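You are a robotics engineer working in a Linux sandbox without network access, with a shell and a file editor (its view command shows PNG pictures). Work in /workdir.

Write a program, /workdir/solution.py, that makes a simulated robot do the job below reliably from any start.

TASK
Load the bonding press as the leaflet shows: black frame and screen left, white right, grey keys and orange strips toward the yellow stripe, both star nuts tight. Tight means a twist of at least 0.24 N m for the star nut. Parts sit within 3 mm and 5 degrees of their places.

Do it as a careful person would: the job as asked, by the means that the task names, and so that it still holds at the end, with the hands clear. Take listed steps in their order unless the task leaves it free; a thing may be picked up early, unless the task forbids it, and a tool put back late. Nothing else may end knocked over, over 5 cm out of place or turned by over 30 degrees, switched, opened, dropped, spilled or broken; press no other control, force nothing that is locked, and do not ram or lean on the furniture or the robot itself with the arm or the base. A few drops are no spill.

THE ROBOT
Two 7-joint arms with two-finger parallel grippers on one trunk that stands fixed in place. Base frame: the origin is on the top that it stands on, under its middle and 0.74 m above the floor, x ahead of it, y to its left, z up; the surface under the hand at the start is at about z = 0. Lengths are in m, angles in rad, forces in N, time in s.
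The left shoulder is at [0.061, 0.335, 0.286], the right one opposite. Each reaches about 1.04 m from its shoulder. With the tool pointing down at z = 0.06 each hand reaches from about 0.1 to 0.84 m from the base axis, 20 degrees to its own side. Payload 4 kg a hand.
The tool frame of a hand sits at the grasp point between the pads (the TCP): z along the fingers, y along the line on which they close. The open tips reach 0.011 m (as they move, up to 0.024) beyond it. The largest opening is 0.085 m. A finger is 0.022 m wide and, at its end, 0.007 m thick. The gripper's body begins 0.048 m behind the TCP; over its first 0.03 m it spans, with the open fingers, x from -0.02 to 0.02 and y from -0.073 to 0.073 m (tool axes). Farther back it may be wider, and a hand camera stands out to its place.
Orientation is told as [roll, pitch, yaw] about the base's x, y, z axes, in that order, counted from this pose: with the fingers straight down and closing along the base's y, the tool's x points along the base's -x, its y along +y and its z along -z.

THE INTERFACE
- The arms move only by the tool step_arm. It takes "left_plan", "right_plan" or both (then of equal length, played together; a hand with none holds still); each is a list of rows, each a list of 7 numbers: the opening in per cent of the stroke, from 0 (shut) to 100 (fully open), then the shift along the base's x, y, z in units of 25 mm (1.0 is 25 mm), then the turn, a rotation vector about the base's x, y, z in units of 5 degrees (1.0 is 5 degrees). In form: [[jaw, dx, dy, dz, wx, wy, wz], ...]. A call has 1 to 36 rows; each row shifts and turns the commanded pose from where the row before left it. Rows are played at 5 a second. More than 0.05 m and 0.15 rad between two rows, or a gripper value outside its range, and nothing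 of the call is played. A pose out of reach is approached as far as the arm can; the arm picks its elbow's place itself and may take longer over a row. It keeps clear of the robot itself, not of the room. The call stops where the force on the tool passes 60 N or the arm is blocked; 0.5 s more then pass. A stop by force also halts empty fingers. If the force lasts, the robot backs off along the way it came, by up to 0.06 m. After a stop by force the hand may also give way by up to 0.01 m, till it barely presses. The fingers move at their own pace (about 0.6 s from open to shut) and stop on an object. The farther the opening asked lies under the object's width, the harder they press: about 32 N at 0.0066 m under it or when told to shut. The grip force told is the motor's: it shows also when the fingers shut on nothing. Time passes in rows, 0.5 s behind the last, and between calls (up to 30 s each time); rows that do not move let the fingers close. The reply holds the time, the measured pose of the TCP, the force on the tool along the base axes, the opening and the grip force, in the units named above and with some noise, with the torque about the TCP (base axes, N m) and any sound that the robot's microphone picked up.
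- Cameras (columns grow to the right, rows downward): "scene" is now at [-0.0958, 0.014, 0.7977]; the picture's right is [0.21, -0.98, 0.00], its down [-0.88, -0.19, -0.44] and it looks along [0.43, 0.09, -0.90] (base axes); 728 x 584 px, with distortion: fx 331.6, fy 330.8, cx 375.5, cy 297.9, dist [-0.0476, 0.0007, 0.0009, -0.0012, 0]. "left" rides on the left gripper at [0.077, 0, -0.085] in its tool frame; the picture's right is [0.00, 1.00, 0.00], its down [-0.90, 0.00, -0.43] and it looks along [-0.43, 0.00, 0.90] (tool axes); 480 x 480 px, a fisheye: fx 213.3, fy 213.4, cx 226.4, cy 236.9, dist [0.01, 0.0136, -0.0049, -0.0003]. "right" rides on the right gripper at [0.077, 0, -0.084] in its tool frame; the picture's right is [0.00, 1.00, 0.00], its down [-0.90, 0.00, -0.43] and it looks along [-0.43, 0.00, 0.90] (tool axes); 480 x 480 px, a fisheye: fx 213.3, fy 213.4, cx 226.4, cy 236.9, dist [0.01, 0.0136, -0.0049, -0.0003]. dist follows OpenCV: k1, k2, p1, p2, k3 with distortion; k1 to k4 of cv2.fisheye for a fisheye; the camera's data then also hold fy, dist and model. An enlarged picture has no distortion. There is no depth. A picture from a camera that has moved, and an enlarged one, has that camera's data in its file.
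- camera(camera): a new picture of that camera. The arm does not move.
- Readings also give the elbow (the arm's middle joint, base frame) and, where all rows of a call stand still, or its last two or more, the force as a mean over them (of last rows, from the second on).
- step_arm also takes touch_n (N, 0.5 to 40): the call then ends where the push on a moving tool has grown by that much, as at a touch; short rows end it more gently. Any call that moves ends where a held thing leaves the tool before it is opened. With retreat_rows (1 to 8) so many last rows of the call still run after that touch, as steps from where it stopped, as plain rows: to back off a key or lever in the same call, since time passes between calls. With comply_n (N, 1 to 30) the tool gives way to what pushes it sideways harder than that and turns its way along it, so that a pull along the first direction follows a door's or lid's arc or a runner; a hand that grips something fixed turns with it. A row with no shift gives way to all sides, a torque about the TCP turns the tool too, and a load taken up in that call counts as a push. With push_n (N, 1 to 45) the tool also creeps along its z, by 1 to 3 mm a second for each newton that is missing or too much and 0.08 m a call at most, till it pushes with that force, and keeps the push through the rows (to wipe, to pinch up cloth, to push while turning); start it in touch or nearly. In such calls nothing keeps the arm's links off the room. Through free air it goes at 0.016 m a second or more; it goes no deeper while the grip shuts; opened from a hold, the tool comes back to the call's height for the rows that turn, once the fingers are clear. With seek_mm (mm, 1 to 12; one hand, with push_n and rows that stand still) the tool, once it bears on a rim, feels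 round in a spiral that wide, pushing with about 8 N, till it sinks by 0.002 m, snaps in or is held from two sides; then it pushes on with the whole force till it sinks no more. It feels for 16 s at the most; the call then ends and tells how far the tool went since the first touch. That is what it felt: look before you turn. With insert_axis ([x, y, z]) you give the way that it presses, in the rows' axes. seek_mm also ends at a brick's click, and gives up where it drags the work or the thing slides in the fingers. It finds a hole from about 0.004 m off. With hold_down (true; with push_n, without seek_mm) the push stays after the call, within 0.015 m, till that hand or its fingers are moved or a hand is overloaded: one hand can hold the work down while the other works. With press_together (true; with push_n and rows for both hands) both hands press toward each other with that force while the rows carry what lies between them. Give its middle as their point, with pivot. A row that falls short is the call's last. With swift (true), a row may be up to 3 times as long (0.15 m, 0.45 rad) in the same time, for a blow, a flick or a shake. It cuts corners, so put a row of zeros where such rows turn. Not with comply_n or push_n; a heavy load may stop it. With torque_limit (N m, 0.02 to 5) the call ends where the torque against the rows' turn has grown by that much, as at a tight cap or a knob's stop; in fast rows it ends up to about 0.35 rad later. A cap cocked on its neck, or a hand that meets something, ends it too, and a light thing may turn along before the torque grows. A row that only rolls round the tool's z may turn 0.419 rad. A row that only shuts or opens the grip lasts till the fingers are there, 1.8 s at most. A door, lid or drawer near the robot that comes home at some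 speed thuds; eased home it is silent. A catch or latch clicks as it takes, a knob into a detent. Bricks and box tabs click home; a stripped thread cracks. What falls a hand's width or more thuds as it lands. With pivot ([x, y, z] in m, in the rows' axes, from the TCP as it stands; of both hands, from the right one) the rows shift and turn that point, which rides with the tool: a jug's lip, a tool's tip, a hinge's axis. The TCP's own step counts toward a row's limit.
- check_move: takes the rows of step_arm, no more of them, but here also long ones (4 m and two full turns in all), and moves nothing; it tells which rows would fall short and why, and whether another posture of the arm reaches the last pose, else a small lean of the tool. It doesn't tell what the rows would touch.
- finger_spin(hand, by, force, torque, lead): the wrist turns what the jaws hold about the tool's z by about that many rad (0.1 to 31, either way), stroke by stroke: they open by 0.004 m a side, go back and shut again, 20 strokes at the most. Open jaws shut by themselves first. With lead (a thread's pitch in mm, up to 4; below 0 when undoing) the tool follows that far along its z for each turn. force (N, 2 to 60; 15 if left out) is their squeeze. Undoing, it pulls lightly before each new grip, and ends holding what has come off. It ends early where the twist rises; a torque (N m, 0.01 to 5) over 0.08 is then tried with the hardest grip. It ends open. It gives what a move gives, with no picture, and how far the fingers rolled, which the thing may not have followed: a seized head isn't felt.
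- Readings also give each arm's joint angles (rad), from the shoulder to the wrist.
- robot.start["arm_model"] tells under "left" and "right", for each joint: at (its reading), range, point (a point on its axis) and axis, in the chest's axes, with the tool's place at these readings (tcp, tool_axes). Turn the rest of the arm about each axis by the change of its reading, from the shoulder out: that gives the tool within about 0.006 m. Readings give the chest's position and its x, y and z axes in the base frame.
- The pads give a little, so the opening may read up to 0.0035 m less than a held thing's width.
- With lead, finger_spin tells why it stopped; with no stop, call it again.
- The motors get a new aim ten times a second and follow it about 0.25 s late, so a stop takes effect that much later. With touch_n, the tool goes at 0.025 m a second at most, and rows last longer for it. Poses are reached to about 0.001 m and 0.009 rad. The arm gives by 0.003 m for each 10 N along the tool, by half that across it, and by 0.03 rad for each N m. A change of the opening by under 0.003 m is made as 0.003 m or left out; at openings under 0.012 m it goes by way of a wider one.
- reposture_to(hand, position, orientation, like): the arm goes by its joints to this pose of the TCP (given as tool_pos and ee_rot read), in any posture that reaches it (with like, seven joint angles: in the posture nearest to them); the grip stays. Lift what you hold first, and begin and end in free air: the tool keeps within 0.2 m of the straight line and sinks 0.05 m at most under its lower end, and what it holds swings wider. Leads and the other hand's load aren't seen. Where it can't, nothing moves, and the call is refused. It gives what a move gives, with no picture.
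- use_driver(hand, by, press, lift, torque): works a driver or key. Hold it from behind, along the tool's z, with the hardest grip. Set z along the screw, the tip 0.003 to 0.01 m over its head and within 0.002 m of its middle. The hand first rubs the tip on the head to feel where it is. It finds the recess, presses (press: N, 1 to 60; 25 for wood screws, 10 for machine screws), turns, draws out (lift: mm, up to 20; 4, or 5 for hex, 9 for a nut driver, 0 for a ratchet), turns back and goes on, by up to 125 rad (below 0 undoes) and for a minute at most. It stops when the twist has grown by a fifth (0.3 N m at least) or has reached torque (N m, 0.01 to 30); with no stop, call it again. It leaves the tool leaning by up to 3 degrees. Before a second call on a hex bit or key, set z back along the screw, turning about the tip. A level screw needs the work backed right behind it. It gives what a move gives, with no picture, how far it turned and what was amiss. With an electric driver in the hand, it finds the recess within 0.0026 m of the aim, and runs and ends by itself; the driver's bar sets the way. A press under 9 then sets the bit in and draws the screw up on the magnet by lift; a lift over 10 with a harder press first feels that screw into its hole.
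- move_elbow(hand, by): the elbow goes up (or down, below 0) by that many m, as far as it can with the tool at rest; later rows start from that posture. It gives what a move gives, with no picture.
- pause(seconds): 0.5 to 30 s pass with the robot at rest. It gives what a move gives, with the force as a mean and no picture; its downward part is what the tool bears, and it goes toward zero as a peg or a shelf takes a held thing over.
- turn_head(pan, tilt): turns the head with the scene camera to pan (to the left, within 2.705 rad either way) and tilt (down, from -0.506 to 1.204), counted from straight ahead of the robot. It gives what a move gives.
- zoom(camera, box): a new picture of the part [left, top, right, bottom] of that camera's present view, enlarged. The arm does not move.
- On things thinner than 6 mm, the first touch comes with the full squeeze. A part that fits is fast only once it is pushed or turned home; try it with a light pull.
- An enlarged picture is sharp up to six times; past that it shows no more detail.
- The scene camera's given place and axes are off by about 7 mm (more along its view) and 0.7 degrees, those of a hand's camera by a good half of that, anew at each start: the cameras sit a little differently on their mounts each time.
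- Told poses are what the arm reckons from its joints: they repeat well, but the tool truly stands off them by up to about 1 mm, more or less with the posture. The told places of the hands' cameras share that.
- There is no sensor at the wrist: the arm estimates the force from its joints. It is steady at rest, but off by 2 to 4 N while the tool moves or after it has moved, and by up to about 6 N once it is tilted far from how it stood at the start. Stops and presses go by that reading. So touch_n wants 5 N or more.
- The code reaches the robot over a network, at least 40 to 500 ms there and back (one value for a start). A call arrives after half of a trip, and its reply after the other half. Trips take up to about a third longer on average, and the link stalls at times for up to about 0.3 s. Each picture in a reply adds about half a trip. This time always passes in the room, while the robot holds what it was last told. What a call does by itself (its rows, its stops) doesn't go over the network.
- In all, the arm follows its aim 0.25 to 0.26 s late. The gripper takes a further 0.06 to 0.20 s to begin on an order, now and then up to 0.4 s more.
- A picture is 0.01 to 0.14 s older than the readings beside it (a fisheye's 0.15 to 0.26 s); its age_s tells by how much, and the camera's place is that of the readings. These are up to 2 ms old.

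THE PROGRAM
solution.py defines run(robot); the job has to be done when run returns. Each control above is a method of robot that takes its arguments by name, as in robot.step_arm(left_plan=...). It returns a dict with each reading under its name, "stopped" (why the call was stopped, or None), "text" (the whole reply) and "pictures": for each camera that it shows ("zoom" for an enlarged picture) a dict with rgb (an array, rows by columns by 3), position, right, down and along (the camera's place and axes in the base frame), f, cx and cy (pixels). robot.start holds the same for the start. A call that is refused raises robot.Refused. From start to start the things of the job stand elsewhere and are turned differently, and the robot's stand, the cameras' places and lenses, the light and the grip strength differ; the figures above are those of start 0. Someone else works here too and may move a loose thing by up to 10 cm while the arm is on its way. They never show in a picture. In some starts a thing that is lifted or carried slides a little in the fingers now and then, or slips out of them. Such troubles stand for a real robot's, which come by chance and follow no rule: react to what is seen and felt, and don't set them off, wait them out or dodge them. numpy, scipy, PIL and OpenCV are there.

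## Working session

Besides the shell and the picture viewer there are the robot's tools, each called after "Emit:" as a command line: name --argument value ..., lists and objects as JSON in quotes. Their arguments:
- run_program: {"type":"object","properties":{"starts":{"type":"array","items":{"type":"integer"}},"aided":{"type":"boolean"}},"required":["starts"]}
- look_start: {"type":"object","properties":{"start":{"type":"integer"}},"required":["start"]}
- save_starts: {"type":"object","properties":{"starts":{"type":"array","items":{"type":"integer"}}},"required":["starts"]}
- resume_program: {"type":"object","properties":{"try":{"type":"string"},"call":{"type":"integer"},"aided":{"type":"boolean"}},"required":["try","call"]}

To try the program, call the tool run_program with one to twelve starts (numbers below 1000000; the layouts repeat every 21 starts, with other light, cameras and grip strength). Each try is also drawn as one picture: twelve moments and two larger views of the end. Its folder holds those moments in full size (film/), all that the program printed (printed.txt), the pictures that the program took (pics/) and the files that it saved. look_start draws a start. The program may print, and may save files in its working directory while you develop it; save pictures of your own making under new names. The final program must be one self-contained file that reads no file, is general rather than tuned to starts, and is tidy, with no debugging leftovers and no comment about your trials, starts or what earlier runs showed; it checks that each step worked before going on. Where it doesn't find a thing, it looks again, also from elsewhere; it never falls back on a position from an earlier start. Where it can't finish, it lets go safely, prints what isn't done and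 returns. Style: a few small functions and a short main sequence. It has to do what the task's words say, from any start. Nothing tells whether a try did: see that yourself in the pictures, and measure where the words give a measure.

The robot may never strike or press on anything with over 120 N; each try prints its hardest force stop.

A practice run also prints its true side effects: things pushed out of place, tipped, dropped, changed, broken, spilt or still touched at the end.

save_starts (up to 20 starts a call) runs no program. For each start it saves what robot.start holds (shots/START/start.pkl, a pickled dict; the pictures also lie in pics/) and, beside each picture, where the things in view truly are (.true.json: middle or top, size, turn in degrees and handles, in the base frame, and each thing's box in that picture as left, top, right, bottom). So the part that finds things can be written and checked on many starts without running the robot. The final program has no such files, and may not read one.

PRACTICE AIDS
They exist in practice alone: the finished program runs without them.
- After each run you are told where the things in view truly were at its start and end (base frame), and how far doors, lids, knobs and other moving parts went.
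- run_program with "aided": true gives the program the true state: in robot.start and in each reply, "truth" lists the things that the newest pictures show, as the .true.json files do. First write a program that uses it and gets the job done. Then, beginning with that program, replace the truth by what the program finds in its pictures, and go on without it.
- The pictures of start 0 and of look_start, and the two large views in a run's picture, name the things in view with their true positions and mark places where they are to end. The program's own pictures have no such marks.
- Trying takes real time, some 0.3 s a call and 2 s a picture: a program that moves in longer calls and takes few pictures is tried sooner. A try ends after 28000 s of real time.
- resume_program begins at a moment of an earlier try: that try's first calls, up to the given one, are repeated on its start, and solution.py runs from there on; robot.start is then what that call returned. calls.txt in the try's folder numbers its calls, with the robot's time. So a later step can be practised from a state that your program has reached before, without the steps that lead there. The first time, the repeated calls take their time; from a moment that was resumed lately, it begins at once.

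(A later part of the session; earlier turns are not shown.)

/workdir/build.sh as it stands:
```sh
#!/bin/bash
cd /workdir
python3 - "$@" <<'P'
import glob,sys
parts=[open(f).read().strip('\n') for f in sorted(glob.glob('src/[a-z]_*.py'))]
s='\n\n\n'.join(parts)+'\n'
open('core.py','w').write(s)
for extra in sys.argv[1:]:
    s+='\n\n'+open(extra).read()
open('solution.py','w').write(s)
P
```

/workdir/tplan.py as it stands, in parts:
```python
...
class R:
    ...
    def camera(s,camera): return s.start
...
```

```bash
cd /workdir && ls runs | cut -c1-3 | uniq -c | tr '\n' ' '; echo; grep -l "jaw 0 deg" runs/*/printed.txt; grep -l "twist 1 yaw" runs/*/printed.txt; for f in $(grep -l "jaw 0 deg" runs/*/printed.txt); do echo $f; grep -v '^$' $f | cut -c1-200 | head -90; done
```

```text
      1 002       1 003       1 004       1 005       1 006       1 007       2 008       1 009       1 010       1 011       1 012       1 013       1 014       1 015       4 016       3 017       3 018       6 019       9 020       6 021       8 022       1 023       1 024       1 025       1 026      10 027       1 028       1 029       1 030       1 031       1 032       1 033       1 034       1 035      12 036 
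runs/012_start0/printed.txt
runs/010_start0/printed.txt
runs/012_start0/printed.txt
[65.0, -179.0]
jaw 60 deg -3x10 {'torque_limit': 0.2} yaw 106.6 j7 -2.082 tq [0.06, 0.11, 0.03] w 0.0524 f 0.0 nut [65.0, -179.0] | None
jaw 60 deg 3x10 {'torque_limit': 0.2} yaw 136.5 j7 -1.658 tq [-0.01, -0.16, 0.02] w 0.0524 f 0.1 nut [65.0, -179.0] | None
   STOP [1252.3, 6] step_arm stopped in row 3 (right hand): the torque grew by the amount asked; the commanded pose is now the measured one
jaw 60 deg -3x10 {'torque_limit': 0.1} yaw 131.6 j7 -1.728 tq [0.35, -0.03, 0.12] w 0.0524 f 0.1 nut [65.0, -179.0] | stopped in row 3 (right hand): the torque grew by the amount asked; the commanded 
   STOP [1254.8, 8] step_arm stopped in row 7 (right hand): the torque grew by the amount asked; the commanded pose is now the measured one
jaw 60 deg 3x10 {'torque_limit': 0.1} yaw 146.3 j7 -1.52 tq [0.21, -0.21, 0.01] w 0.0524 f 0.0 nut [65.0, -179.0] | stopped in row 7 (right hand): the torque grew by the amount asked; the commanded po
jaw 0 deg 0x4 {} yaw 146.2 j7 -1.522 tq [0.52, -0.34, -0.08] w 0.0352 f 31.8 nut [65.0, -179.0] | None
   STOP [1258.1, 12] step_arm stopped in row 3 (right hand): the torque grew by the amount asked; the commanded pose is now the measured one
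jaw 0 deg -1x20 {'torque_limit': 0.2} yaw 145.4 j7 -1.534 tq [-0.12, 0.02, -0.22] w 0.0348 f 32.0 nut [65.0, -179.0] | stopped in row 3 (right hand): the torque grew by the amount asked; the commanded
jaw 60 deg 0x3 {} yaw 146.0 j7 -1.525 tq [0.08, -0.05, -0.08] w 0.0508 f 0.1 nut [65.0, -179.0] | None
jaw 60 deg 2x2 {} yaw 149.8 j7 -1.471 tq [0.41, -0.11, 0.21] w 0.0508 f 0.0 nut [65.0, -179.0] | None
jaw 0 deg 0x4 {} yaw 149.8 j7 -1.471 tq [0.5, -0.29, 0.16] w 0.0352 f 32.6 nut [65.0, -179.0] | None
   STOP [1264.4, 20] step_arm stopped in row 3 (right hand): the torque grew by the amount asked; the commanded pose is now the measured one
jaw 0 deg -1x20 {'torque_limit': 0.3} yaw 148.8 j7 -1.485 tq [0.15, 0.02, -0.01] w 0.0352 f 31.9 nut [65.0, -179.0] | stopped in row 3 (right hand): the torque grew by the amount asked; the commanded 
jaw 60 deg 0x3 {} yaw 149.4 j7 -1.477 tq [0.3, -0.26, 0.24] w 0.0512 f 0.1 nut [65.0, -179.0] | None
jaw 60 deg 2x2 {} yaw 153.1 j7 -1.426 tq [0.27, -0.17, 0.19] w 0.0512 f 0.0 nut [65.0, -179.0] | None
jaw 0 deg 0x4 {} yaw 153.1 j7 -1.426 tq [0.24, -0.18, 0.18] w 0.0352 f 31.8 nut [65.0, -179.0] | None
jaw 0 deg -1x20 {'torque_limit': 0.4} yaw 133.9 j7 -1.696 tq [-0.08, -0.09, 0.39] w 0.0344 f 29.0 nut [65.0, -179.0] | None
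jaw 60 deg 0x3 {} yaw 133.2 j7 -1.707 tq [0.05, -0.26, -0.04] w 0.0512 f 0.1 nut [65.0, -179.0] | None
jaw 60 deg 2x2 {} yaw 137.5 j7 -1.648 tq [0.22, -0.11, 0.08] w 0.0512 f 0.1 nut [65.0, -179.0] | None
jaw 0 deg 0x4 {} yaw 137.3 j7 -1.651 tq [0.49, -0.2, -0.01] w 0.034 f 31.6 nut [65.0, -179.0] | None
   STOP [1283.7, 36] step_arm stopped in row 7 (right hand): the torque grew by the amount asked; the commanded pose is now the measured one
jaw 0 deg -1x20 {'torque_limit': 0.5} yaw 132.3 j7 -1.723 tq [0.27, -0.26, 0.09] w 0.0344 f 31.8 nut [65.0, -180.0] | stopped in row 7 (right hand): the torque grew by the amount asked; the commanded 
jaw 60 deg 0x3 {} yaw 132.4 j7 -1.721 tq [0.16, -0.09, 0.08] w 0.0512 f 0.1 nut [65.0, -180.0] | None
jaw 60 deg 2x2 {} yaw 136.5 j7 -1.665 tq [0.4, -0.18, 0.18] w 0.0512 f 0.1 nut [65.0, -180.0] | None
jaw 0 deg 0x4 {} yaw 136.3 j7 -1.667 tq [0.67, -0.33, 0.13] w 0.034 f 31.9 nut [65.0, -180.0] | None
jaw 0 deg -1x20 {'torque_limit': 0.6} yaw 116.9 j7 -1.939 tq [0.29, -0.14, 0.38] w 0.0352 f 32.6 nut [65.0, 178.0] | None
jaw 60 deg 0x3 {} yaw 116.2 j7 -1.948 tq [0.28, -0.04, 0.03] w 0.0512 f 0.1 nut [65.0, 178.0] | None
jaw 60 deg 2x2 {} yaw 120.5 j7 -1.89 tq [0.39, 0.09, 0.1] w 0.0512 f 0.1 nut [65.0, 178.0] | None
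jaw 0 deg 0x4 {} yaw 120.5 j7 -1.888 tq [0.41, 0.16, -0.07] w 0.0352 f 31.9 nut [65.0, 178.0] | None
jaw 0 deg -1x20 {'torque_limit': 0.7} yaw 101.2 j7 -2.161 tq [0.01, -0.09, 0.48] w 0.034 f 28.6 nut [65.0, 178.0] | None
jaw 60 deg 0x3 {} yaw 100.3 j7 -2.175 tq [0.01, 0.0, 0.23] w 0.0512 f 0.1 nut [65.0, 178.0] | None
jaw 60 deg 2x2 {} yaw 104.4 j7 -2.117 tq [0.28, -0.09, 0.05] w 0.0512 f 0.0 nut [65.0, 178.0] | None
jaw 0 deg 0x4 {} yaw 104.2 j7 -2.121 tq [-0.03, 0.07, -0.12] w 0.034 f 31.4 nut [65.0, 178.0] | None
jaw 0 deg -1x20 {'torque_limit': 0.8} yaw 85.1 j7 -2.386 tq [0.17, -0.03, 0.34] w 0.0352 f 31.4 nut [65.0, 176.0] | None
jaw 60 deg 0x3 {} yaw 84.9 j7 -2.388 tq [0.26, 0.1, 0.05] w 0.0512 f 0.0 nut [65.0, 176.0] | None
jaw 60 deg 2x2 {} yaw 88.5 j7 -2.34 tq [0.49, -0.01, -0.06] w 0.0512 f 0.0 nut [65.0, 176.0] | None
jaw 0 deg 0x4 {} yaw 88.4 j7 -2.335 tq [0.4, -0.3, 0.12] w 0.0352 f 31.1 nut [65.0, 176.0] | None
jaw 0 deg 1x3 {'torque_limit': 0.25} yaw 90.9 j7 -2.306 tq [0.12, 0.11, -0.03] w 0.0352 f 31.8 nut [65.0, 176.0] | None
   STOP [1327.0, 70] step_arm stopped in row 2 (right hand): the torque grew by the amount asked; the commanded pose is now the measured one
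jaw 0 deg 1x3 {'torque_limit': 0.25} yaw 91.9 j7 -2.293 tq [0.23, 0.39, 0.08] w 0.0348 f 31.8 nut [65.0, 177.0] | stopped in row 2 (right hand): the torque grew by the amount asked; the commanded pose
jaw 0 deg 1x3 {'torque_limit': 0.25} yaw 94.2 j7 -2.26 tq [0.15, -0.42, 0.07] w 0.0348 f 31.7 nut [65.0, 177.0] | None
jaw 0 deg 1x3 {'torque_limit': 0.25} yaw 97.3 j7 -2.218 tq [-0.03, -0.38, 0.23] w 0.0344 f 32.1 nut [65.0, 177.0] | None
jaw 0 deg 1x3 {'torque_limit': 0.25} yaw 100.2 j7 -2.178 tq [0.07, -0.08, -0.11] w 0.0344 f 31.9 nut [65.0, 177.0] | None
   STOP [1333.1, 78] step_arm stopped in row 3 (right hand): the torque grew by the amount asked; the commanded pose is now the measured one
jaw 0 deg 1x3 {'torque_limit': 0.25} yaw 101.6 j7 -2.155 tq [0.24, 0.33, 0.1] w 0.034 f 31.7 nut [65.0, 177.0] | stopped in row 3 (right hand): the torque grew by the amount asked; the commanded pose 
   STOP [1334.5, 80] step_arm stopped in row 3 (right hand): the torque grew by the amount asked; the commanded pose is now the measured one
jaw 0 deg 1x3 {'torque_limit': 0.25} yaw 102.5 j7 -2.142 tq [0.2, 0.36, 0.04] w 0.034 f 31.4 nut [65.0, 177.0] | stopped in row 3 (right hand): the torque grew by the amount asked; the commanded pose 
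   STOP [1335.8, 82] step_arm stopped in row 3 (right hand): the torque grew by the amount asked; the commanded pose is now the measured one
jaw 0 deg 1x3 {'torque_limit': 0.25} yaw 102.9 j7 -2.135 tq [0.05, 0.18, 0.23] w 0.034 f 31.1 nut [65.0, 177.0] | stopped in row 3 (right hand): the torque grew by the amount asked; the commanded pose
   STOP [1337.1, 84] step_arm stopped in row 2 (right hand): the torque grew by the amount asked; the commanded pose is now the measured one
jaw 0 deg 1x3 {'torque_limit': 0.25} yaw 103.2 j7 -2.128 tq [0.29, -0.16, 0.14] w 0.034 f 31.7 nut [65.0, 177.0] | stopped in row 2 (right hand): the torque grew by the amount asked; the commanded pos
   STOP [1338.4, 86] step_arm stopped in row 3 (right hand): the torque grew by the amount asked; the commanded pose is now the measured one
jaw 0 deg 1x3 {'torque_limit': 0.25} yaw 103.5 j7 -2.124 tq [0.2, 0.25, 0.17] w 0.034 f 31.8 nut [65.0, 177.0] | stopped in row 3 (right hand): the torque grew by the amount asked; the commanded pose 
   STOP [1339.7, 88] step_arm stopped in row 3 (right hand): the torque grew by the amount asked; the commanded pose is now the measured one
jaw 0 deg 1x3 {'torque_limit': 0.25} yaw 103.7 j7 -2.121 tq [0.26, 0.02, 0.22] w 0.034 f 32.1 nut [65.0, 177.0] | stopped in row 3 (right hand): the torque grew by the amount asked; the commanded pose
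   STOP [1341.0, 90] step_arm stopped in row 3 (right hand): the torque grew by the amount asked; the commanded pose is now the measured one
jaw 0 deg 1x3 {'torque_limit': 0.25} yaw 103.9 j7 -2.115 tq [0.32, -0.25, 0.19] w 0.034 f 31.9 nut [65.0, 177.0] | stopped in row 3 (right hand): the torque grew by the amount asked; the commanded pos
jaw 0 deg -1x3 {'torque_limit': 0.25} yaw 101.4 j7 -2.15 tq [0.25, -0.19, 0.46] w 0.034 f 31.2 nut [65.0, 177.0] | None
   STOP [1343.8, 94] step_arm stopped in row 3 (right hand): the torque grew by the amount asked; the commanded pose is now the measured one
jaw 0 deg -1x3 {'torque_limit': 0.25} yaw 100.3 j7 -2.166 tq [0.01, -0.36, 0.01] w 0.0344 f 32.3 nut [65.0, 177.0] | stopped in row 3 (right hand): the torque grew by the amount asked; the commanded p
   STOP [1345.1, 96] step_arm stopped in row 2 (right hand): the torque grew by the amount asked; the commanded pose is now the measured one
jaw 0 deg -1x3 {'torque_limit': 0.25} yaw 100.2 j7 -2.168 tq [0.13, -0.03, 0.18] w 0.0344 f 32.0 nut [65.0, 177.0] | stopped in row 2 (right hand): the torque grew by the amount asked; the commanded p
   STOP [1346.4, 98] step_arm stopped in row 3 (right hand): the torque grew by the amount asked; the commanded pose is now the measured one
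jaw 0 deg -1x3 {'torque_limit': 0.25} yaw 99.9 j7 -2.173 tq [0.17, 0.26, 0.15] w 0.0344 f 31.8 nut [65.0, 177.0] | stopped in row 3 (right hand): the torque grew by the amount asked; the commanded pos
   STOP [1347.7, 100] step_arm stopped in row 3 (right hand): the torque grew by the amount asked; the commanded pose is now the measured one
jaw 0 deg -1x3 {'torque_limit': 0.25} yaw 99.9 j7 -2.173 tq [0.2, -0.26, 0.09] w 0.0344 f 31.4 nut [65.0, 177.0] | stopped in row 3 (right hand): the torque grew by the amount asked; the commanded pos
   STOP [1348.9, 102] step_arm stopped in row 2 (right hand): the torque grew by the amount asked; the commanded pose is now the measured one
jaw 0 deg -1x3 {'torque_limit': 0.25} yaw 100.0 j7 -2.173 tq [0.3, 0.2, 0.25] w 0.0344 f 31.6 nut [65.0, 177.0] | stopped in row 2 (right hand): the torque grew by the amount asked; the commanded pose
   STOP [1350.1, 104] step_arm stopped in row 2 (right hand): the torque grew by the amount asked; the commanded pose is now the measured one
jaw 0 deg -1x3 {'torque_limit': 0.25} yaw 99.8 j7 -2.176 tq [0.33, 0.04, -0.03] w 0.0344 f 31.9 nut [65.0, 177.0] | stopped in row 2 (right hand): the torque grew by the amount asked; the commanded po
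   STOP [1351.4, 106] step_arm stopped in row 3 (right hand): the torque grew by the amount asked; the commanded pose is now the measured one
jaw 0 deg -1x3 {'torque_limit': 0.25} yaw 99.8 j7 -2.176 tq [0.2, 0.12, 0.1] w 0.0344 f 32.0 nut [65.0, 177.0] | stopped in row 3 (right hand): the torque grew by the amount asked; the commanded pose 
   STOP [1352.7, 108] step_arm stopped in row 3 (right hand): the torque grew by the amount asked; the commanded pose is now the measured one
jaw 0 deg -1x3 {'torque_limit': 0.25} yaw 99.5 j7 -2.182 tq [0.12, -0.59, 0.14] w 0.0344 f 31.0 nut [65.0, 177.0] | stopped in row 3 (right hand): the torque grew by the amount asked; the commanded po
   STOP [1353.9, 110] step_arm stopped in row 2 (right hand): the torque grew by the amount asked; the commanded pose is now the measured one
jaw 0 deg -1x3 {'torque_limit': 0.25} yaw 99.4 j7 -2.183 tq [0.34, -0.11, -0.02] w 0.0344 f 32.2 nut [65.0, 177.0] | stopped in row 2 (right hand): the torque grew by the amount asked; the commanded p
   STOP [1355.3, 112] step_arm stopped in row 3 (right hand): the torque grew by the amount asked; the commanded pose is now the measured one
jaw 0 deg -1x3 {'torque_limit': 0.25} yaw 99.1 j7 -2.187 tq [0.1, -0.35, 0.04] w 0.0344 f 31.5 nut [65.0, 176.0] | stopped in row 3 (right hand): the torque grew by the amount asked; the commanded pos
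   STOP [1356.6, 114] step_arm stopped in row 3 (right hand): the torque grew by the amount asked; the commanded pose is now the measured one
jaw 0 deg -1x3 {'torque_limit': 0.25} yaw 99.1 j7 -2.189 tq [0.09, 0.0, 0.03] w 0.0344 f 31.9 nut [65.0, 176.0] | stopped in row 3 (right hand): the torque grew by the amount asked; the commanded pose
   STOP [1357.8, 116] step_arm stopped in row 2 (right hand): the torque grew by the amount asked; the commanded pose is now the measured one
jaw 0 deg -1x3 {'torque_limit': 0.25} yaw 99.2 j7 -2.189 tq [0.32, -0.13, -0.12] w 0.0344 f 31.0 nut [65.0, 176.0] | stopped in row 2 (right hand): the torque grew by the amount asked; the commanded p
   STOP [1359.0, 118] step_arm stopped in row 2 (right hand): the torque grew by the amount asked; the commanded pose is now the measured one
jaw 0 deg -1x3 {'torque_limit': 0.25} yaw 99.2 j7 -2.189 tq [0.34, -0.35, 0.21] w 0.0344 f 31.3 nut [65.0, 176.0] | stopped in row 2 (right hand): the torque grew by the amount asked; the commanded po
jaw 60 deg 0x3 {} yaw 99.3 j7 -2.189 tq [0.38, -0.08, 0.11] w 0.0512 f 0.0 nut [65.0, 176.0] | None
jaw 0 deg 0x4 {} yaw 99.4 j7 -2.187 tq [0.23, -0.28, 0.34] w 0.0344 f 32.1 nut [65.0, 176.0] | None
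jaw 0 deg -1x20 {'torque_limit': 0.3} yaw 79.4 j7 -2.461 tq [0.32, -0.01, 0.34] w 0.0348 f 32.1 nut [65.0, 175.0] | None
jaw 60 deg 0x3 {} yaw 79.2 j7 -2.463 tq [0.33, -0.06, 0.16] w 0.0508 f 0.1 nut [65.0, 175.0] | None
```

```bash
cd /workdir && for d in runs/036_start{21,22,24,25}; do echo $d; grep -A40 "== nut" $d/printed.txt | grep -E "SPIN|resists|jaws 0|jaws 48" | cut -c1-330; done; ls runs/036_start21
```

```text
runs/036_start21
   SPIN [942.8, 544] 17.453 6 [0.2582, 0.2721, 0.1052] [1.45, 0.976, 0.473, 1.009, -0.398, 1.239, -2.786] [-0.02, -0.25, 0.11] None
   SPIN [1002.5, 545] 12.566 5 [0.2583, 0.2726, 0.1036] [1.429, 0.979, 0.44, 0.997, -0.38, 1.246, -2.794] [0.1, -0.27, -0.04] None
   SPIN [1055.7, 546] 7.61 5 [0.258, 0.2721, 0.1034] [1.236, 0.958, -0.023, 0.99, 0.007, 1.203, -0.949] [0.08, -0.11, -0.06] the twist at the wrist rose to the torque asked for
      jaws 0: width 35.3 squeeze 29.7 z 103.2 F [-1.5, -0.8, 0.2] tq before 0.02
      jaws 48: width 47.5 squeeze 0.0 z 103.1 F [-1.0, -0.9, 0.0] tq before 0.34
 [554] resists -> True q=0.77/10 #140 truth [258 272  80] 58.0 t0 [32.2, 32.2, 32.2, 28.0, 28.0, 28.0]
   SPIN [1177.7, 586] 15.01 6 [0.2584, 0.0284, 0.1075] [1.56, 0.576, 0.705, 1.941, -0.501, 0.803, -3.016] [0.18, -0.3, -0.16] None
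   SPIN [1236.8, 587] 12.566 5 [0.2588, 0.0284, 0.1061] [1.536, 0.574, 0.686, 1.946, -0.511, 0.798, -2.998] [0.21, -0.28, -0.09] None
   SPIN [1311.5, 588] 10.542 7 [0.2576, 0.0281, 0.1051] [1.021, 0.508, -0.047, 1.929, 0.019, 0.702, -0.894] [0.21, -0.04, 0.0] the twist at the wrist rose to the torque asked for
      jaws 0: width 35.3 squeeze 30.1 z 105.1 F [-2.1, -3.0, 1.6] tq before -0.08
      jaws 48: width 48.0 squeeze 0.1 z 104.9 F [-0.7, -0.5, -1.1] tq before 0.53
 [596] resists -> True q=0.79/10 #150 truth [258  28  80] 175.0 t0 [25.9, 25.9, 25.9, 25.9, 25.1, 25.1, 25.1, 25.1]
runs/036_start22
runs/036_start24
   SPIN [1005.3, 546] 14.312 6 [0.2589, 0.2722, 0.1058] [1.398, 0.96, 0.37, 1.012, -0.333, 1.22, -2.81] [0.09, 0.24, 0.03] None
   SPIN [1066.3, 547] 12.566 5 [0.2583, 0.2713, 0.1043] [1.422, 0.965, 0.419, 1.019, -0.368, 1.222, -2.794] [0.29, 0.2, -0.03] None
   SPIN [1133.4, 548] 11.222 6 [0.2584, 0.2718, 0.1026] [1.239, 0.948, -0.017, 1.011, 0.009, 1.178, -0.986] [0.2, 0.47, -0.04] the twist at the wrist rose to the torque asked for
      jaws 0: width 34.8 squeeze 40.7 z 103.0 F [3.7, -0.4, -0.6] tq before 0.15
      jaws 48: width 48.4 squeeze 0.1 z 102.9 F [1.2, 0.4, -2.1] tq before 0.71
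      jaws 0: width 34.3 squeeze 39.7 z 102.9 F [1.1, -0.6, -0.6] tq before 0.0
      jaws 48: width 48.0 squeeze 0.0 z 102.6 F [0.9, 0.9, -1.3] tq before 0.6
 [561] resists -> True q=0.76/15 #141 truth [258 272  80] 53.0 t0 [30.7, 30.7, 30.7, 25.2, 25.2, 25.2, 23.2, 23.2, 23.3, 23.2, 23.2]
   SPIN [1265.7, 593] 15.01 6 [0.2584, 0.0276, 0.1072] [1.536, 0.565, 0.679, 1.95, -0.496, 0.791, -3.014] [0.02, 0.29, -0.2] None
   SPIN [1325.8, 594] 12.566 5 [0.2582, 0.0281, 0.1062] [1.564, 0.578, 0.702, 1.944, -0.492, 0.794, -3.032] [0.15, 0.21, -0.03] None
   SPIN [1392.4, 595] 10.542 6 [0.258, 0.0281, 0.1041] [1.056, 0.511, -0.03, 1.925, 0.056, 0.705, -0.913] [0.23, 0.35, 0.16] the twist at the wrist rose to the torque asked for
      jaws 0: width 35.2 squeeze 40.6 z 104.6 F [1.9, 2.2, -0.3] tq before 0.03
      jaws 48: width 48.0 squeeze 0.0 z 104.3 F [2.6, 0.6, -0.9] tq before 0.53
 [603] resists -> True q=0.73/10 #151 truth [258  28  80] 114.0 t0 [28.0, 28.0, 28.0, 28.1, 24.0, 24.0, 24.0, 24.0]
runs/036_start25
   SPIN [870.8, 516] 16.406 6 [0.2575, 0.0718, 0.1065] [0.066, 0.827, -1.342, 2.173, 1.014, 1.025, 2.889] [-0.03, 0.09, 0.04] None
   SPIN [930.4, 517] 12.566 5 [0.2577, 0.0721, 0.1051] [0.054, 0.845, -1.351, 2.169, 1.018, 1.03, 2.901] [-0.03, -0.14, 0.08] None
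   SPIN [1003.6, 518] 9.913 7 [0.2582, 0.0724, 0.1037] [0.37, 0.482, -0.717, 2.18, 0.529, 0.649, 0.897] [-0.1, -0.2, 0.16] the twist at the wrist rose to the torque asked for
      jaws 0: width 35.2 squeeze 27.6 z 103.8 F [-0.8, 0.0, -0.9] tq before 0.05
      jaws 48: width 48.0 squeeze 0.0 z 103.8 F [0.7, 1.9, 0.3] tq before 0.26
 [526] resists -> True q=0.76/10 #132 truth [258  72  80] 2.0 t0 [33.0, 33.0, 33.0, 33.0, 33.0, 32.4, 32.4, 32.4, 32.4, 32.4]
   SPIN [1179.8, 592] 16.406 6 [0.2583, -0.1723, 0.1057] [1.66, 1.087, 1.868, 2.417, -1.021, 1.396, -3.063] [-0.15, 0.09, -0.05] None
   SPIN [1240.7, 593] 12.566 5 [0.2586, -0.1721, 0.1043] [1.658, 1.066, 1.854, 2.428, -1.031, 1.37, -3.058] [-0.15, -0.04, -0.06] None
   SPIN [1304.6, 594] 9.425 6 [0.2587, -0.1721, 0.1028] [1.518, 0.419, 1.114, 2.421, -0.654, 0.641, -0.726] [-0.35, 0.15, 0.02] the twist at the wrist rose to the torque asked for
      jaws 0: width 34.3 squeeze 28.0 z 102.8 F [-1.4, -0.7, -0.1] tq before -0.02
      jaws 48: width 47.5 squeeze 0.0 z 103.0 F [-0.3, 0.6, -0.2] tq before 0.12
 [602] resists -> True q=0.82/10 #150 truth [ 258 -172   80] -180.0 t0 [30.7, 30.7, 30.3, 30.3, 30.3]
calls.txt
film
film.png
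log.pkl
pics
printed.txt
solution.py
```

```bash
cd /workdir && cat > x_tq2.py <<'E'
def _run0(robot):
    H = "left" if robot.start["left_tool_pos"][2] < .12 else "right"
    def nut():
        r = robot.camera(camera=H)
        p = np.array(r[H + "_tool_pos"])
        return min((t for t in r["truth"] if t["name"] == "star nut"), key=lambda t: norm(np.array(t["centre"]) - p))["yaw"]
    def tq():
        v = [robot.pause(seconds=2)[H + "_torque"][2] for _ in range(8)]
        return "%.3f +- %.3f" % (np.mean(v), np.std(v))
    def go(jaw, deg, n, say=True):
        r = robot.step_arm(**{H + "_plan": [[jaw, 0, 0, 0, 0, 0, deg / 5]] * n})
        if say: print(f"jaw {jaw} deg {deg}x{n} yaw {np.degrees(r[H + '_ee_rot'][2]):.1f} j7 {r[H + '_joint angles'][6]} tq {tq()} w {r[H + '_grip_width']} f {r[H + '_gripper_force']} nut {nut()} | {r['stopped']}")
    print(H, nut(), tq())
    for i in range(3):
        go(0, 0, 4); go(0, 2, 15); go(56, 0, 3); go(56, -2, 15)
    go(56, 2, 15); go(56, -1, 3)
    go(0, 0, 4)
    for i in range(6): go(0, -1, 8)
    for i in range(24): go(0, -1, 3)
    go(56, 0, 3)
E
./build.sh dev.py x_tq2.py; sed -n 552,566p runs/036_start24/calls.txt | cut -c1-160
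```

```text
552 1139.7 s step_arm
553 1143.5 s step_arm
554 1145.3 s step_arm
555 1146.6 s pause
556 1147.0 s zoom
557 1149.0 s step_arm
558 1152.8 s step_arm
559 1154.4 s step_arm
560 1155.7 s pause
561 1156.0 s zoom
562 1157.9 s step_arm
563 1159.9 s step_arm
564 1161.1 s step_arm
565 1162.4 s pause
566 1162.7 s zoom
```

Emit:
resume_program --try "036_start24" --call 561 --aided true

```text
start 24: the program ran to its end; ended at 1157 s after 1 calls; force stops 0; side effects: none; picture: runs/037_start24/film.png
truly, at the start (base frame, m): alignment mould middle [0.341, 0.68, 0.014], turned 84.0 degrees; black phone frame middle [0.234, 0.361, 0.017], turned -81.0 degrees; black front screen middle [0.364, 0.476, 0.016], turned 99.0 degrees; silicone pad middle [0.19, -0.053, 0.017], turned -116.0 degrees; pressure block middle [0.408, -0.293, 0.01], turned -119.0 degrees; alignment mould middle [0.244, -0.351, 0.014], turned 60.0 degrees; white phone frame middle [0.22, 0.454, 0.017], turned 99.0 degrees; white front screen middle [0.379, 0.383, 0.016], turned -81.0 degrees; silicone pad middle [0.15, -0.138, 0.017], turned -116.0 degrees; pressure block middle [0.457, -0.145, 0.01], turned -90.0 degrees; bridge bar middle [0.403, 0.137, 0.006], turned -76.0 degrees; star nut middle [0.362, 0.58, 0.01], turned 135.0 degrees; star nut middle [0.428, -0.046, 0.01], turned 99.0 degrees; press leaflet middle [0.564, 0.153, 0.133], turned -89.0 degrees; sealed ampelvo carton middle [0.619, 0.59, 0.051], turned -88.0 degrees; sealed ampelvo carton middle [0.611, 0.46, 0.051], turned -92.0 degrees
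truly, at the end (base frame, m): alignment mould middle [0.258, 0.202, 0.03], turned 90.0 degrees; black phone frame middle [0.258, 0.202, 0.027], turned -90.0 degrees; black front screen middle [0.258, 0.201, 0.031], turned -90.0 degrees; silicone pad middle [0.258, 0.202, 0.035], turned -90.0 degrees; pressure block middle [0.258, 0.098, 0.048], turned -90.0 degrees; alignment mould middle [0.258, 0.098, 0.03], turned 90.0 degrees; white phone frame middle [0.258, 0.098, 0.027], turned -90.0 degrees; white front screen middle [0.258, 0.098, 0.031], turned -90.0 degrees; silicone pad middle [0.259, 0.097, 0.035], turned -90.0 degrees; pressure block middle [0.259, 0.202, 0.048], turned -90.0 degrees; bridge bar middle [0.259, 0.151, 0.064], turned -90.0 degrees; star nut middle [0.258, 0.272, 0.08], turned 53.0 degrees; star nut middle [0.428, -0.046, 0.01], turned 99.0 degrees; ribbed screen rest middle [0.296, 0.418, 0.007], turned -81.0 degrees; press leaflet middle [0.564, 0.153, 0.133], turned -89.0 degrees; sealed ampelvo carton middle [0.619, 0.59, 0.051], turned -88.0 degrees
CRASH Traceback (most recent call last):
  File "solution.py", line 1395, in run
    try: _run0(robot); _after(robot)
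         ~~~~~^^^^^^^
  File "solution.py", line 1414, in _run0
    print(H, nut(), tq())
             ~~~^^
  File "solution.py", line 1406, in nut
    p = np.array(r[H + "_tool_pos"])
                 ~^^^^^^^^^^^^^^^^^
KeyError: 'right_tool_pos'

END [0.0, 1] real 1 s cpu 1
```

```bash
cd /workdir && python3 - <<'E'
s=open('x_tq2.py').read()
s=s.replace('robot.start["left_tool_pos"][2]','robot.pause(seconds=.5)["left_tool_pos"][2]').replace('p = np.array(r[H + "_tool_pos"])','p = np.array(r["pictures"][H]["position"])')
open('x_tq2.py','w').write(s)
E
./build.sh dev.py x_tq2.py
```

```text
(no output)
```

Emit:
resume_program --try "036_start24" --call 561 --aided true

```text
start 24: the program ran to its end; ended at 2336 s after 470 calls; force stops 0; side effects: none; picture: runs/038_start24/film.png
truly, at the start (base frame, m): alignment mould middle [0.341, 0.68, 0.014], turned 84.0 degrees; black phone frame middle [0.234, 0.361, 0.017], turned -81.0 degrees; black front screen middle [0.364, 0.476, 0.016], turned 99.0 degrees; silicone pad middle [0.19, -0.053, 0.017], turned -116.0 degrees; pressure block middle [0.408, -0.293, 0.01], turned -119.0 degrees; alignment mould middle [0.244, -0.351, 0.014], turned 60.0 degrees; white phone frame middle [0.22, 0.454, 0.017], turned 99.0 degrees; white front screen middle [0.379, 0.383, 0.016], turned -81.0 degrees; silicone pad middle [0.15, -0.138, 0.017], turned -116.0 degrees; pressure block middle [0.457, -0.145, 0.01], turned -90.0 degrees; bridge bar middle [0.403, 0.137, 0.006], turned -76.0 degrees; star nut middle [0.362, 0.58, 0.01], turned 135.0 degrees; star nut middle [0.428, -0.046, 0.01], turned 99.0 degrees; press leaflet middle [0.564, 0.153, 0.133], turned -89.0 degrees; sealed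 ampelvo carton middle [0.619, 0.59, 0.051], turned -88.0 degrees; sealed ampelvo carton middle [0.611, 0.46, 0.051], turned -92.0 degrees
truly, at the end (base frame, m): alignment mould middle [0.258, 0.202, 0.03], turned 90.0 degrees; black phone frame middle [0.258, 0.202, 0.027], turned -90.0 degrees; silicone pad middle [0.258, 0.202, 0.035], turned -90.0 degrees; pressure block middle [0.258, 0.098, 0.048], turned -90.0 degrees; alignment mould middle [0.258, 0.098, 0.03], turned 90.0 degrees; white phone frame middle [0.258, 0.098, 0.027], turned -90.0 degrees; white front screen middle [0.258, 0.098, 0.031], turned -90.0 degrees; silicone pad middle [0.259, 0.097, 0.035], turned -90.0 degrees; pressure block middle [0.259, 0.202, 0.048], turned -90.0 degrees; bridge bar middle [0.259, 0.151, 0.064], turned -90.0 degrees; star nut middle [0.258, 0.272, 0.08], turned 51.0 degrees; ribbed screen rest middle [0.296, 0.418, 0.007], turned -81.0 degrees; press leaflet middle [0.564, 0.153, 0.133], turned -89.0 degrees; sealed ampelvo carton middle [0.619, 0.59, 0.051], turned -88.0 degrees; sealed ampelvo carton middle [0.615, 0.715, 0.051], turned -90.0 degrees; ribbed mat rest middle [0.17, -0.095, 0.007], turned -116.0 degrees
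 0.0343 f 40.5 nut 52.0 | None
jaw 0 deg -1x3 yaw 121.3 j7 -2.136 tq 0.204 +- 0.189 w 0.0343 f 41.0 nut 50.0 | None
jaw 0 deg -1x3 yaw 117.8 j7 -2.189 tq 0.026 +- 0.089 w 0.0348 f 40.9 nut 50.0 | None
jaw 0 deg -1x3 yaw 115.1 j7 -2.232 tq 0.085 +- 0.130 w 0.0348 f 41.1 nut 50.0 | None
jaw 0 deg -1x3 yaw 112.0 j7 -2.281 tq 0.085 +- 0.137 w 0.0352 f 40.8 nut 49.0 | None
jaw 0 deg -1x3 yaw 108.7 j7 -2.332 tq -0.079 +- 0.073 w 0.0352 f 41.0 nut 49.0 | None
jaw 0 deg -1x3 yaw 105.9 j7 -2.375 tq -0.110 +- 0.165 w 0.0352 f 40.8 nut 50.0 | None
jaw 0 deg -1x3 yaw 102.1 j7 -2.436 tq -0.111 +- 0.150 w 0.0348 f 40.7 nut 51.0 | None
jaw 0 deg -1x3 yaw 99.3 j7 -2.482 tq -0.068 +- 0.117 w 0.0343 f 41.2 nut 53.0 | None
jaw 0 deg -1x3 yaw 96.9 j7 -2.519 tq 0.120 +- 0.122 w 0.0341 f 39.8 nut 52.0 | None
jaw 0 deg -1x3 yaw 94.3 j7 -2.559 tq 0.238 +- 0.198 w 0.0343 f 40.6 nut 51.0 | None
jaw 56 deg 0x3 yaw 93.0 j7 -2.58 tq -0.034 +- 0.007 w 0.048 f 0.2 nut 51.0 | None
END [2335.7, 470] real 632 s cpu 1
```

```bash
cd /workdir && grep -v '^$' runs/038_start24/printed.txt | cut -c1-150
```

```text
right 53.0 0.004 +- 0.005
jaw 0 deg 0x4 yaw -173.7 j7 -1.126 tq 0.194 +- 0.051 w 0.0343 f 40.3 nut 53.0 | None
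jaw 0 deg 2x15 yaw -144.4 j7 -0.67 tq -0.054 +- 0.079 w 0.0343 f 40.0 nut 79.0 | None
jaw 56 deg 0x3 yaw -144.0 j7 -0.665 tq -0.110 +- 0.009 w 0.048 f 0.0 nut 79.0 | None
jaw 56 deg -2x15 yaw -174.0 j7 -1.127 tq -0.040 +- 0.005 w 0.048 f 0.1 nut 79.0 | None
jaw 0 deg 0x4 yaw -174.0 j7 -1.127 tq -0.066 +- 0.036 w 0.0341 f 41.0 nut 80.0 | None
jaw 0 deg 2x15 yaw -144.2 j7 -0.668 tq -0.110 +- 0.011 w 0.0341 f 41.4 nut 110.0 | None
jaw 56 deg 0x3 yaw -144.2 j7 -0.668 tq -0.091 +- 0.009 w 0.048 f 0.0 nut 110.0 | None
jaw 56 deg -2x15 yaw -174.0 j7 -1.127 tq -0.069 +- 0.008 w 0.048 f 0.1 nut 110.0 | None
jaw 0 deg 0x4 yaw -173.9 j7 -1.127 tq -0.091 +- 0.006 w 0.0341 f 40.2 nut 110.0 | None
jaw 0 deg 2x15 yaw -144.1 j7 -0.665 tq -0.080 +- 0.005 w 0.0341 f 39.9 nut 140.0 | None
jaw 56 deg 0x3 yaw -144.1 j7 -0.665 tq -0.073 +- 0.004 w 0.048 f 0.1 nut 140.0 | None
jaw 56 deg -2x15 yaw -174.0 j7 -1.127 tq 0.103 +- 0.007 w 0.048 f 0.0 nut 140.0 | None
jaw 56 deg 2x15 yaw -144.0 j7 -0.661 tq -0.092 +- 0.007 w 0.048 f 0.1 nut 140.0 | None
jaw 56 deg -1x3 yaw -147.1 j7 -0.71 tq -0.096 +- 0.007 w 0.048 f 0.0 nut 140.0 | None
jaw 0 deg 0x4 yaw -147.1 j7 -0.709 tq -0.087 +- 0.007 w 0.0341 f 41.0 nut 140.0 | None
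jaw 0 deg -1x8 yaw -155.0 j7 -0.833 tq 0.024 +- 0.005 w 0.0341 f 40.4 nut 131.0 | None
jaw 0 deg -1x8 yaw -163.0 j7 -0.955 tq 0.000 +- 0.007 w 0.0341 f 40.4 nut 123.0 | None
jaw 0 deg -1x8 yaw -170.9 j7 -1.077 tq -0.028 +- 0.004 w 0.0341 f 40.7 nut 116.0 | None
jaw 0 deg -1x8 yaw -178.9 j7 -1.203 tq -0.074 +- 0.007 w 0.0341 f 40.5 nut 107.0 | None
jaw 0 deg -1x8 yaw 173.2 j7 -1.325 tq -0.025 +- 0.011 w 0.0341 f 40.5 nut 99.0 | None
jaw 0 deg -1x8 yaw 165.4 j7 -1.447 tq -0.038 +- 0.004 w 0.0341 f 40.4 nut 91.0 | None
jaw 0 deg -1x3 yaw 162.0 j7 -1.499 tq -0.033 +- 0.008 w 0.0341 f 40.5 nut 88.0 | None
jaw 0 deg -1x3 yaw 159.4 j7 -1.539 tq -0.083 +- 0.012 w 0.0341 f 40.2 nut 85.0 | None
jaw 0 deg -1x3 yaw 156.2 j7 -1.59 tq -0.024 +- 0.037 w 0.0341 f 40.1 nut 82.0 | None
jaw 0 deg -1x3 yaw 153.4 j7 -1.632 tq 0.026 +- 0.040 w 0.0341 f 40.3 nut 79.0 | None
jaw 0 deg -1x3 yaw 150.3 j7 -1.681 tq 0.026 +- 0.036 w 0.0341 f 40.5 nut 76.0 | None
jaw 0 deg -1x3 yaw 147.7 j7 -1.723 tq 0.053 +- 0.061 w 0.0341 f 40.0 nut 73.0 | None
jaw 0 deg -1x3 yaw 144.6 j7 -1.772 tq 0.133 +- 0.095 w 0.0341 f 40.7 nut 70.0 | None
jaw 0 deg -1x3 yaw 141.6 j7 -1.819 tq 0.106 +- 0.101 w 0.0341 f 40.6 nut 67.0 | None
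jaw 0 deg -1x3 yaw 138.7 j7 -1.862 tq -0.046 +- 0.138 w 0.0341 f 40.0 nut 64.0 | None
jaw 0 deg -1x3 yaw 136.0 j7 -1.906 tq 0.121 +- 0.145 w 0.0341 f 40.6 nut 62.0 | None
jaw 0 deg -1x3 yaw 133.1 j7 -1.951 tq 0.184 +- 0.082 w 0.0343 f 40.7 nut 59.0 | None
jaw 0 deg -1x3 yaw 130.1 j7 -1.997 tq 0.201 +- 0.127 w 0.0343 f 40.8 nut 56.0 | None
jaw 0 deg -1x3 yaw 127.4 j7 -2.04 tq 0.126 +- 0.204 w 0.0343 f 41.1 nut 54.0 | None
jaw 0 deg -1x3 yaw 123.8 j7 -2.096 tq 0.169 +- 0.109 w 0.0343 f 40.5 nut 52.0 | None
jaw 0 deg -1x3 yaw 121.3 j7 -2.136 tq 0.204 +- 0.189 w 0.0343 f 41.0 nut 50.0 | None
jaw 0 deg -1x3 yaw 117.8 j7 -2.189 tq 0.026 +- 0.089 w 0.0348 f 40.9 nut 50.0 | None
jaw 0 deg -1x3 yaw 115.1 j7 -2.232 tq 0.085 +- 0.130 w 0.0348 f 41.1 nut 50.0 | None
jaw 0 deg -1x3 yaw 112.0 j7 -2.281 tq 0.085 +- 0.137 w 0.0352 f 40.8 nut 49.0 | None
jaw 0 deg -1x3 yaw 108.7 j7 -2.332 tq -0.079 +- 0.073 w 0.0352 f 41.0 nut 49.0 | None
jaw 0 deg -1x3 yaw 105.9 j7 -2.375 tq -0.110 +- 0.165 w 0.0352 f 40.8 nut 50.0 | None
jaw 0 deg -1x3 yaw 102.1 j7 -2.436 tq -0.111 +- 0.150 w 0.0348 f 40.7 nut 51.0 | None
jaw 0 deg -1x3 yaw 99.3 j7 -2.482 tq -0.068 +- 0.117 w 0.0343 f 41.2 nut 53.0 | None
jaw 0 deg -1x3 yaw 96.9 j7 -2.519 tq 0.120 +- 0.122 w 0.0341 f 39.8 nut 52.0 | None
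jaw 0 deg -1x3 yaw 94.3 j7 -2.559 tq 0.238 +- 0.198 w 0.0343 f 40.6 nut 51.0 | None
jaw 56 deg 0x3 yaw 93.0 j7 -2.58 tq -0.034 +- 0.007 w 0.048 f 0.2 nut 51.0 | None
END [2335.7, 470] real 632 s cpu 1
```

```bash
cd /workdir && cat > x_tq3.py <<'E'
def _run0(robot):
    H = "left" if robot.pause(seconds=.5)["left_tool_pos"][2] < .12 else "right"
    def nut():
        r = robot.camera(camera=H)
        p = np.array(r["pictures"][H]["position"])
        return min((t for t in r["truth"] if t["name"] == "star nut"), key=lambda t: norm(np.array(t["centre"]) - p))["yaw"]
    def go(jaw, deg, n, say=False):
        r = robot.step_arm(**{H + "_plan": [[jaw, 0, 0, 0, 0, 0, deg / 5]] * n})
        if say: print(f"jaw {jaw} deg {deg}x{n} yaw {np.degrees(r[H + '_ee_rot'][2]):.1f} j7 {r[H + '_joint angles'][6]} tq {r[H + '_torque'][2]} w {r[H + '_grip_width']} f {r[H + '_gripper_force']} nut {nut()} | {r['stopped']}")
        return r
    print(H, nut())
    for tq in (.15, .24, .24, .3, .45, .6, .9):
        r = go(56, 0, 3)
        go(56, float(np.clip(-np.degrees(r[H + "_joint angles"][6] + 1.1) / 30, -7, 7)) * -1 * -1, 30)
        go(0, 0, 4); go(0, 4, 18); go(56, 0, 3, True)
        r = robot.finger_spin(hand=H, by=4, force=15, torque=tq, lead=1.25)
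        print("asked", tq, "nut", nut(), "|", r["text"][:0])
E
./build.sh dev.py x_tq3.py
```

```text
(no output)
```

Emit:
resume_program --try "036_start24" --call 561 --aided true

```text
start 24: the program ran to its end; ended at 1410 s after 58 calls; force stops 0; side effects: none; picture: runs/039_start24/film.png
truly, at the start (base frame, m): alignment mould middle [0.341, 0.68, 0.014], turned 84.0 degrees; black phone frame middle [0.234, 0.361, 0.017], turned -81.0 degrees; black front screen middle [0.364, 0.476, 0.016], turned 99.0 degrees; silicone pad middle [0.19, -0.053, 0.017], turned -116.0 degrees; pressure block middle [0.408, -0.293, 0.01], turned -119.0 degrees; alignment mould middle [0.244, -0.351, 0.014], turned 60.0 degrees; white phone frame middle [0.22, 0.454, 0.017], turned 99.0 degrees; white front screen middle [0.379, 0.383, 0.016], turned -81.0 degrees; silicone pad middle [0.15, -0.138, 0.017], turned -116.0 degrees; pressure block middle [0.457, -0.145, 0.01], turned -90.0 degrees; bridge bar middle [0.403, 0.137, 0.006], turned -76.0 degrees; star nut middle [0.362, 0.58, 0.01], turned 135.0 degrees; star nut middle [0.428, -0.046, 0.01], turned 99.0 degrees; press leaflet middle [0.564, 0.153, 0.133], turned -89.0 degrees; sealed ampelvo carton middle [0.619, 0.59, 0.051], turned -88.0 degrees; sealed ampelvo carton middle [0.611, 0.46, 0.051], turned -92.0 degrees
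truly, at the end (base frame, m): alignment mould middle [0.258, 0.202, 0.03], turned 90.0 degrees; black phone frame middle [0.258, 0.202, 0.027], turned -90.0 degrees; silicone pad middle [0.258, 0.202, 0.035], turned -90.0 degrees; pressure block middle [0.258, 0.098, 0.048], turned -90.0 degrees; alignment mould middle [0.258, 0.098, 0.03], turned 90.0 degrees; white phone frame middle [0.258, 0.098, 0.027], turned -90.0 degrees; white front screen middle [0.258, 0.098, 0.031], turned -90.0 degrees; silicone pad middle [0.259, 0.097, 0.035], turned -90.0 degrees; pressure block middle [0.259, 0.202, 0.048], turned -90.0 degrees; bridge bar middle [0.259, 0.151, 0.064], turned -90.0 degrees; star nut middle [0.258, 0.272, 0.08], turned 52.0 degrees; star nut middle [0.428, -0.046, 0.01], turned 99.0 degrees; ribbed screen rest middle [0.296, 0.418, 0.007], turned -81.0 degrees; press leaflet middle [0.564, 0.153, 0.133], turned -89.0 degrees; sealed ampelvo carton middle [0.619, 0.59, 0.051], turned -88.0 degrees; sealed ampelvo carton middle [0.615, 0.715, 0.051], turned -90.0 degrees
PIN [1285.6, 33] 1.239 3 [0.2581, 0.2719, 0.103] [1.292, 0.949, 0.093, 1.007, -0.075, 1.19, -1.347] [-0.07, 0.4, 0.09] the twist at the wrist rose to the torque asked for
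asked 0.3 nut 67.0 | 
jaw 56 deg 0x3 yaw -101.6 j7 -0.003 tq -0.02 w 0.048 f 0.1 nut 139.0 | None
   SPIN [1318.2, 41] 1.239 3 [0.2582, 0.272, 0.1028] [1.304, 0.948, 0.127, 1.012, -0.112, 1.185, -1.489] [0.18, 0.0, -0.16] the twist at the wrist rose to the torque asked for
asked 0.45 nut 57.0 | 
jaw 56 deg 0x3 yaw -103.2 j7 -0.028 tq -0.17 w 0.048 f 0.0 nut 120.0 | None
   SPIN [1371.4, 49] 3.334 5 [0.2582, 0.2717, 0.1022] [1.084, 0.99, -0.412, 1.0, 0.365, 1.213, 0.684] [0.15, 0.22, -0.18] the twist at the wrist rose to the torque asked for
asked 0.6 nut 51.0 | 
jaw 56 deg 0x3 yaw -87.9 j7 0.211 tq -0.15 w 0.048 f 0.0 nut 104.0 | None
   SPIN [1409.5, 57] 3.997 3 [0.2587, 0.272, 0.1018] [1.201, 0.955, -0.115, 1.009, 0.099, 1.178, -0.52] [0.31, 0.39, -0.05] None
asked 0.9 nut 52.0 | 
END [1409.5, 58] real 129 s cpu 1
```

```bash
cd /workdir && grep -v '^$' runs/039_start24/printed.txt | cut -c1-220
```

```text
right 53.0
jaw 56 deg 0x3 yaw -100.3 j7 0.019 tq 0.1 w 0.048 f 0.2 nut 123.0 | None
   SPIN [1189.1, 9] 0.559 2 [0.2587, 0.2709, 0.1028] [1.112, 0.979, -0.328, 0.993, 0.281, 1.211, 0.293] [-0.31, 0.51, 0.01] the twist at the wrist rose to the torque asked for
asked 0.15 nut 81.0 | 
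jaw 56 deg 0x3 yaw -90.8 j7 0.173 tq -0.2 w 0.048 f 0.2 nut 153.0 | None
   SPIN [1221.5, 17] 1.274 3 [0.2594, 0.272, 0.1036] [1.253, 0.953, 0.019, 0.998, -0.024, 1.194, -1.087] [0.15, 0.2, -0.07] the twist at the wrist rose to the torque asked for
asked 0.24 nut 79.0 | 
jaw 56 deg 0x3 yaw -100.1 j7 0.021 tq 0.05 w 0.0473 f 0.1 nut 151.0 | None
   SPIN [1253.8, 25] 1.239 3 [0.2583, 0.272, 0.1035] [1.279, 0.953, 0.07, 0.998, -0.061, 1.197, -1.274] [0.29, 0.33, -0.09] the twist at the wrist rose to the torque asked for
asked 0.24 nut 71.0 | 
jaw 56 deg 0x3 yaw -101.2 j7 0.0 tq -0.23 w 0.048 f 0.1 nut 143.0 | None
   SPIN [1285.6, 33] 1.239 3 [0.2581, 0.2719, 0.103] [1.292, 0.949, 0.093, 1.007, -0.075, 1.19, -1.347] [-0.07, 0.4, 0.09] the twist at the wrist rose to the torque asked for
asked 0.3 nut 67.0 | 
jaw 56 deg 0x3 yaw -101.6 j7 -0.003 tq -0.02 w 0.048 f 0.1 nut 139.0 | None
   SPIN [1318.2, 41] 1.239 3 [0.2582, 0.272, 0.1028] [1.304, 0.948, 0.127, 1.012, -0.112, 1.185, -1.489] [0.18, 0.0, -0.16] the twist at the wrist rose to the torque asked for
asked 0.45 nut 57.0 | 
jaw 56 deg 0x3 yaw -103.2 j7 -0.028 tq -0.17 w 0.048 f 0.0 nut 120.0 | None
   SPIN [1371.4, 49] 3.334 5 [0.2582, 0.2717, 0.1022] [1.084, 0.99, -0.412, 1.0, 0.365, 1.213, 0.684] [0.15, 0.22, -0.18] the twist at the wrist rose to the torque asked for
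asked 0.6 nut 51.0 | 
jaw 56 deg 0x3 yaw -87.9 j7 0.211 tq -0.15 w 0.048 f 0.0 nut 104.0 | None
   SPIN [1409.5, 57] 3.997 3 [0.2587, 0.272, 0.1018] [1.201, 0.955, -0.115, 1.009, 0.099, 1.178, -0.52] [0.31, 0.39, -0.05] None
asked 0.9 nut 52.0 | 
END [1409.5, 58] real 129 s cpu 1
```

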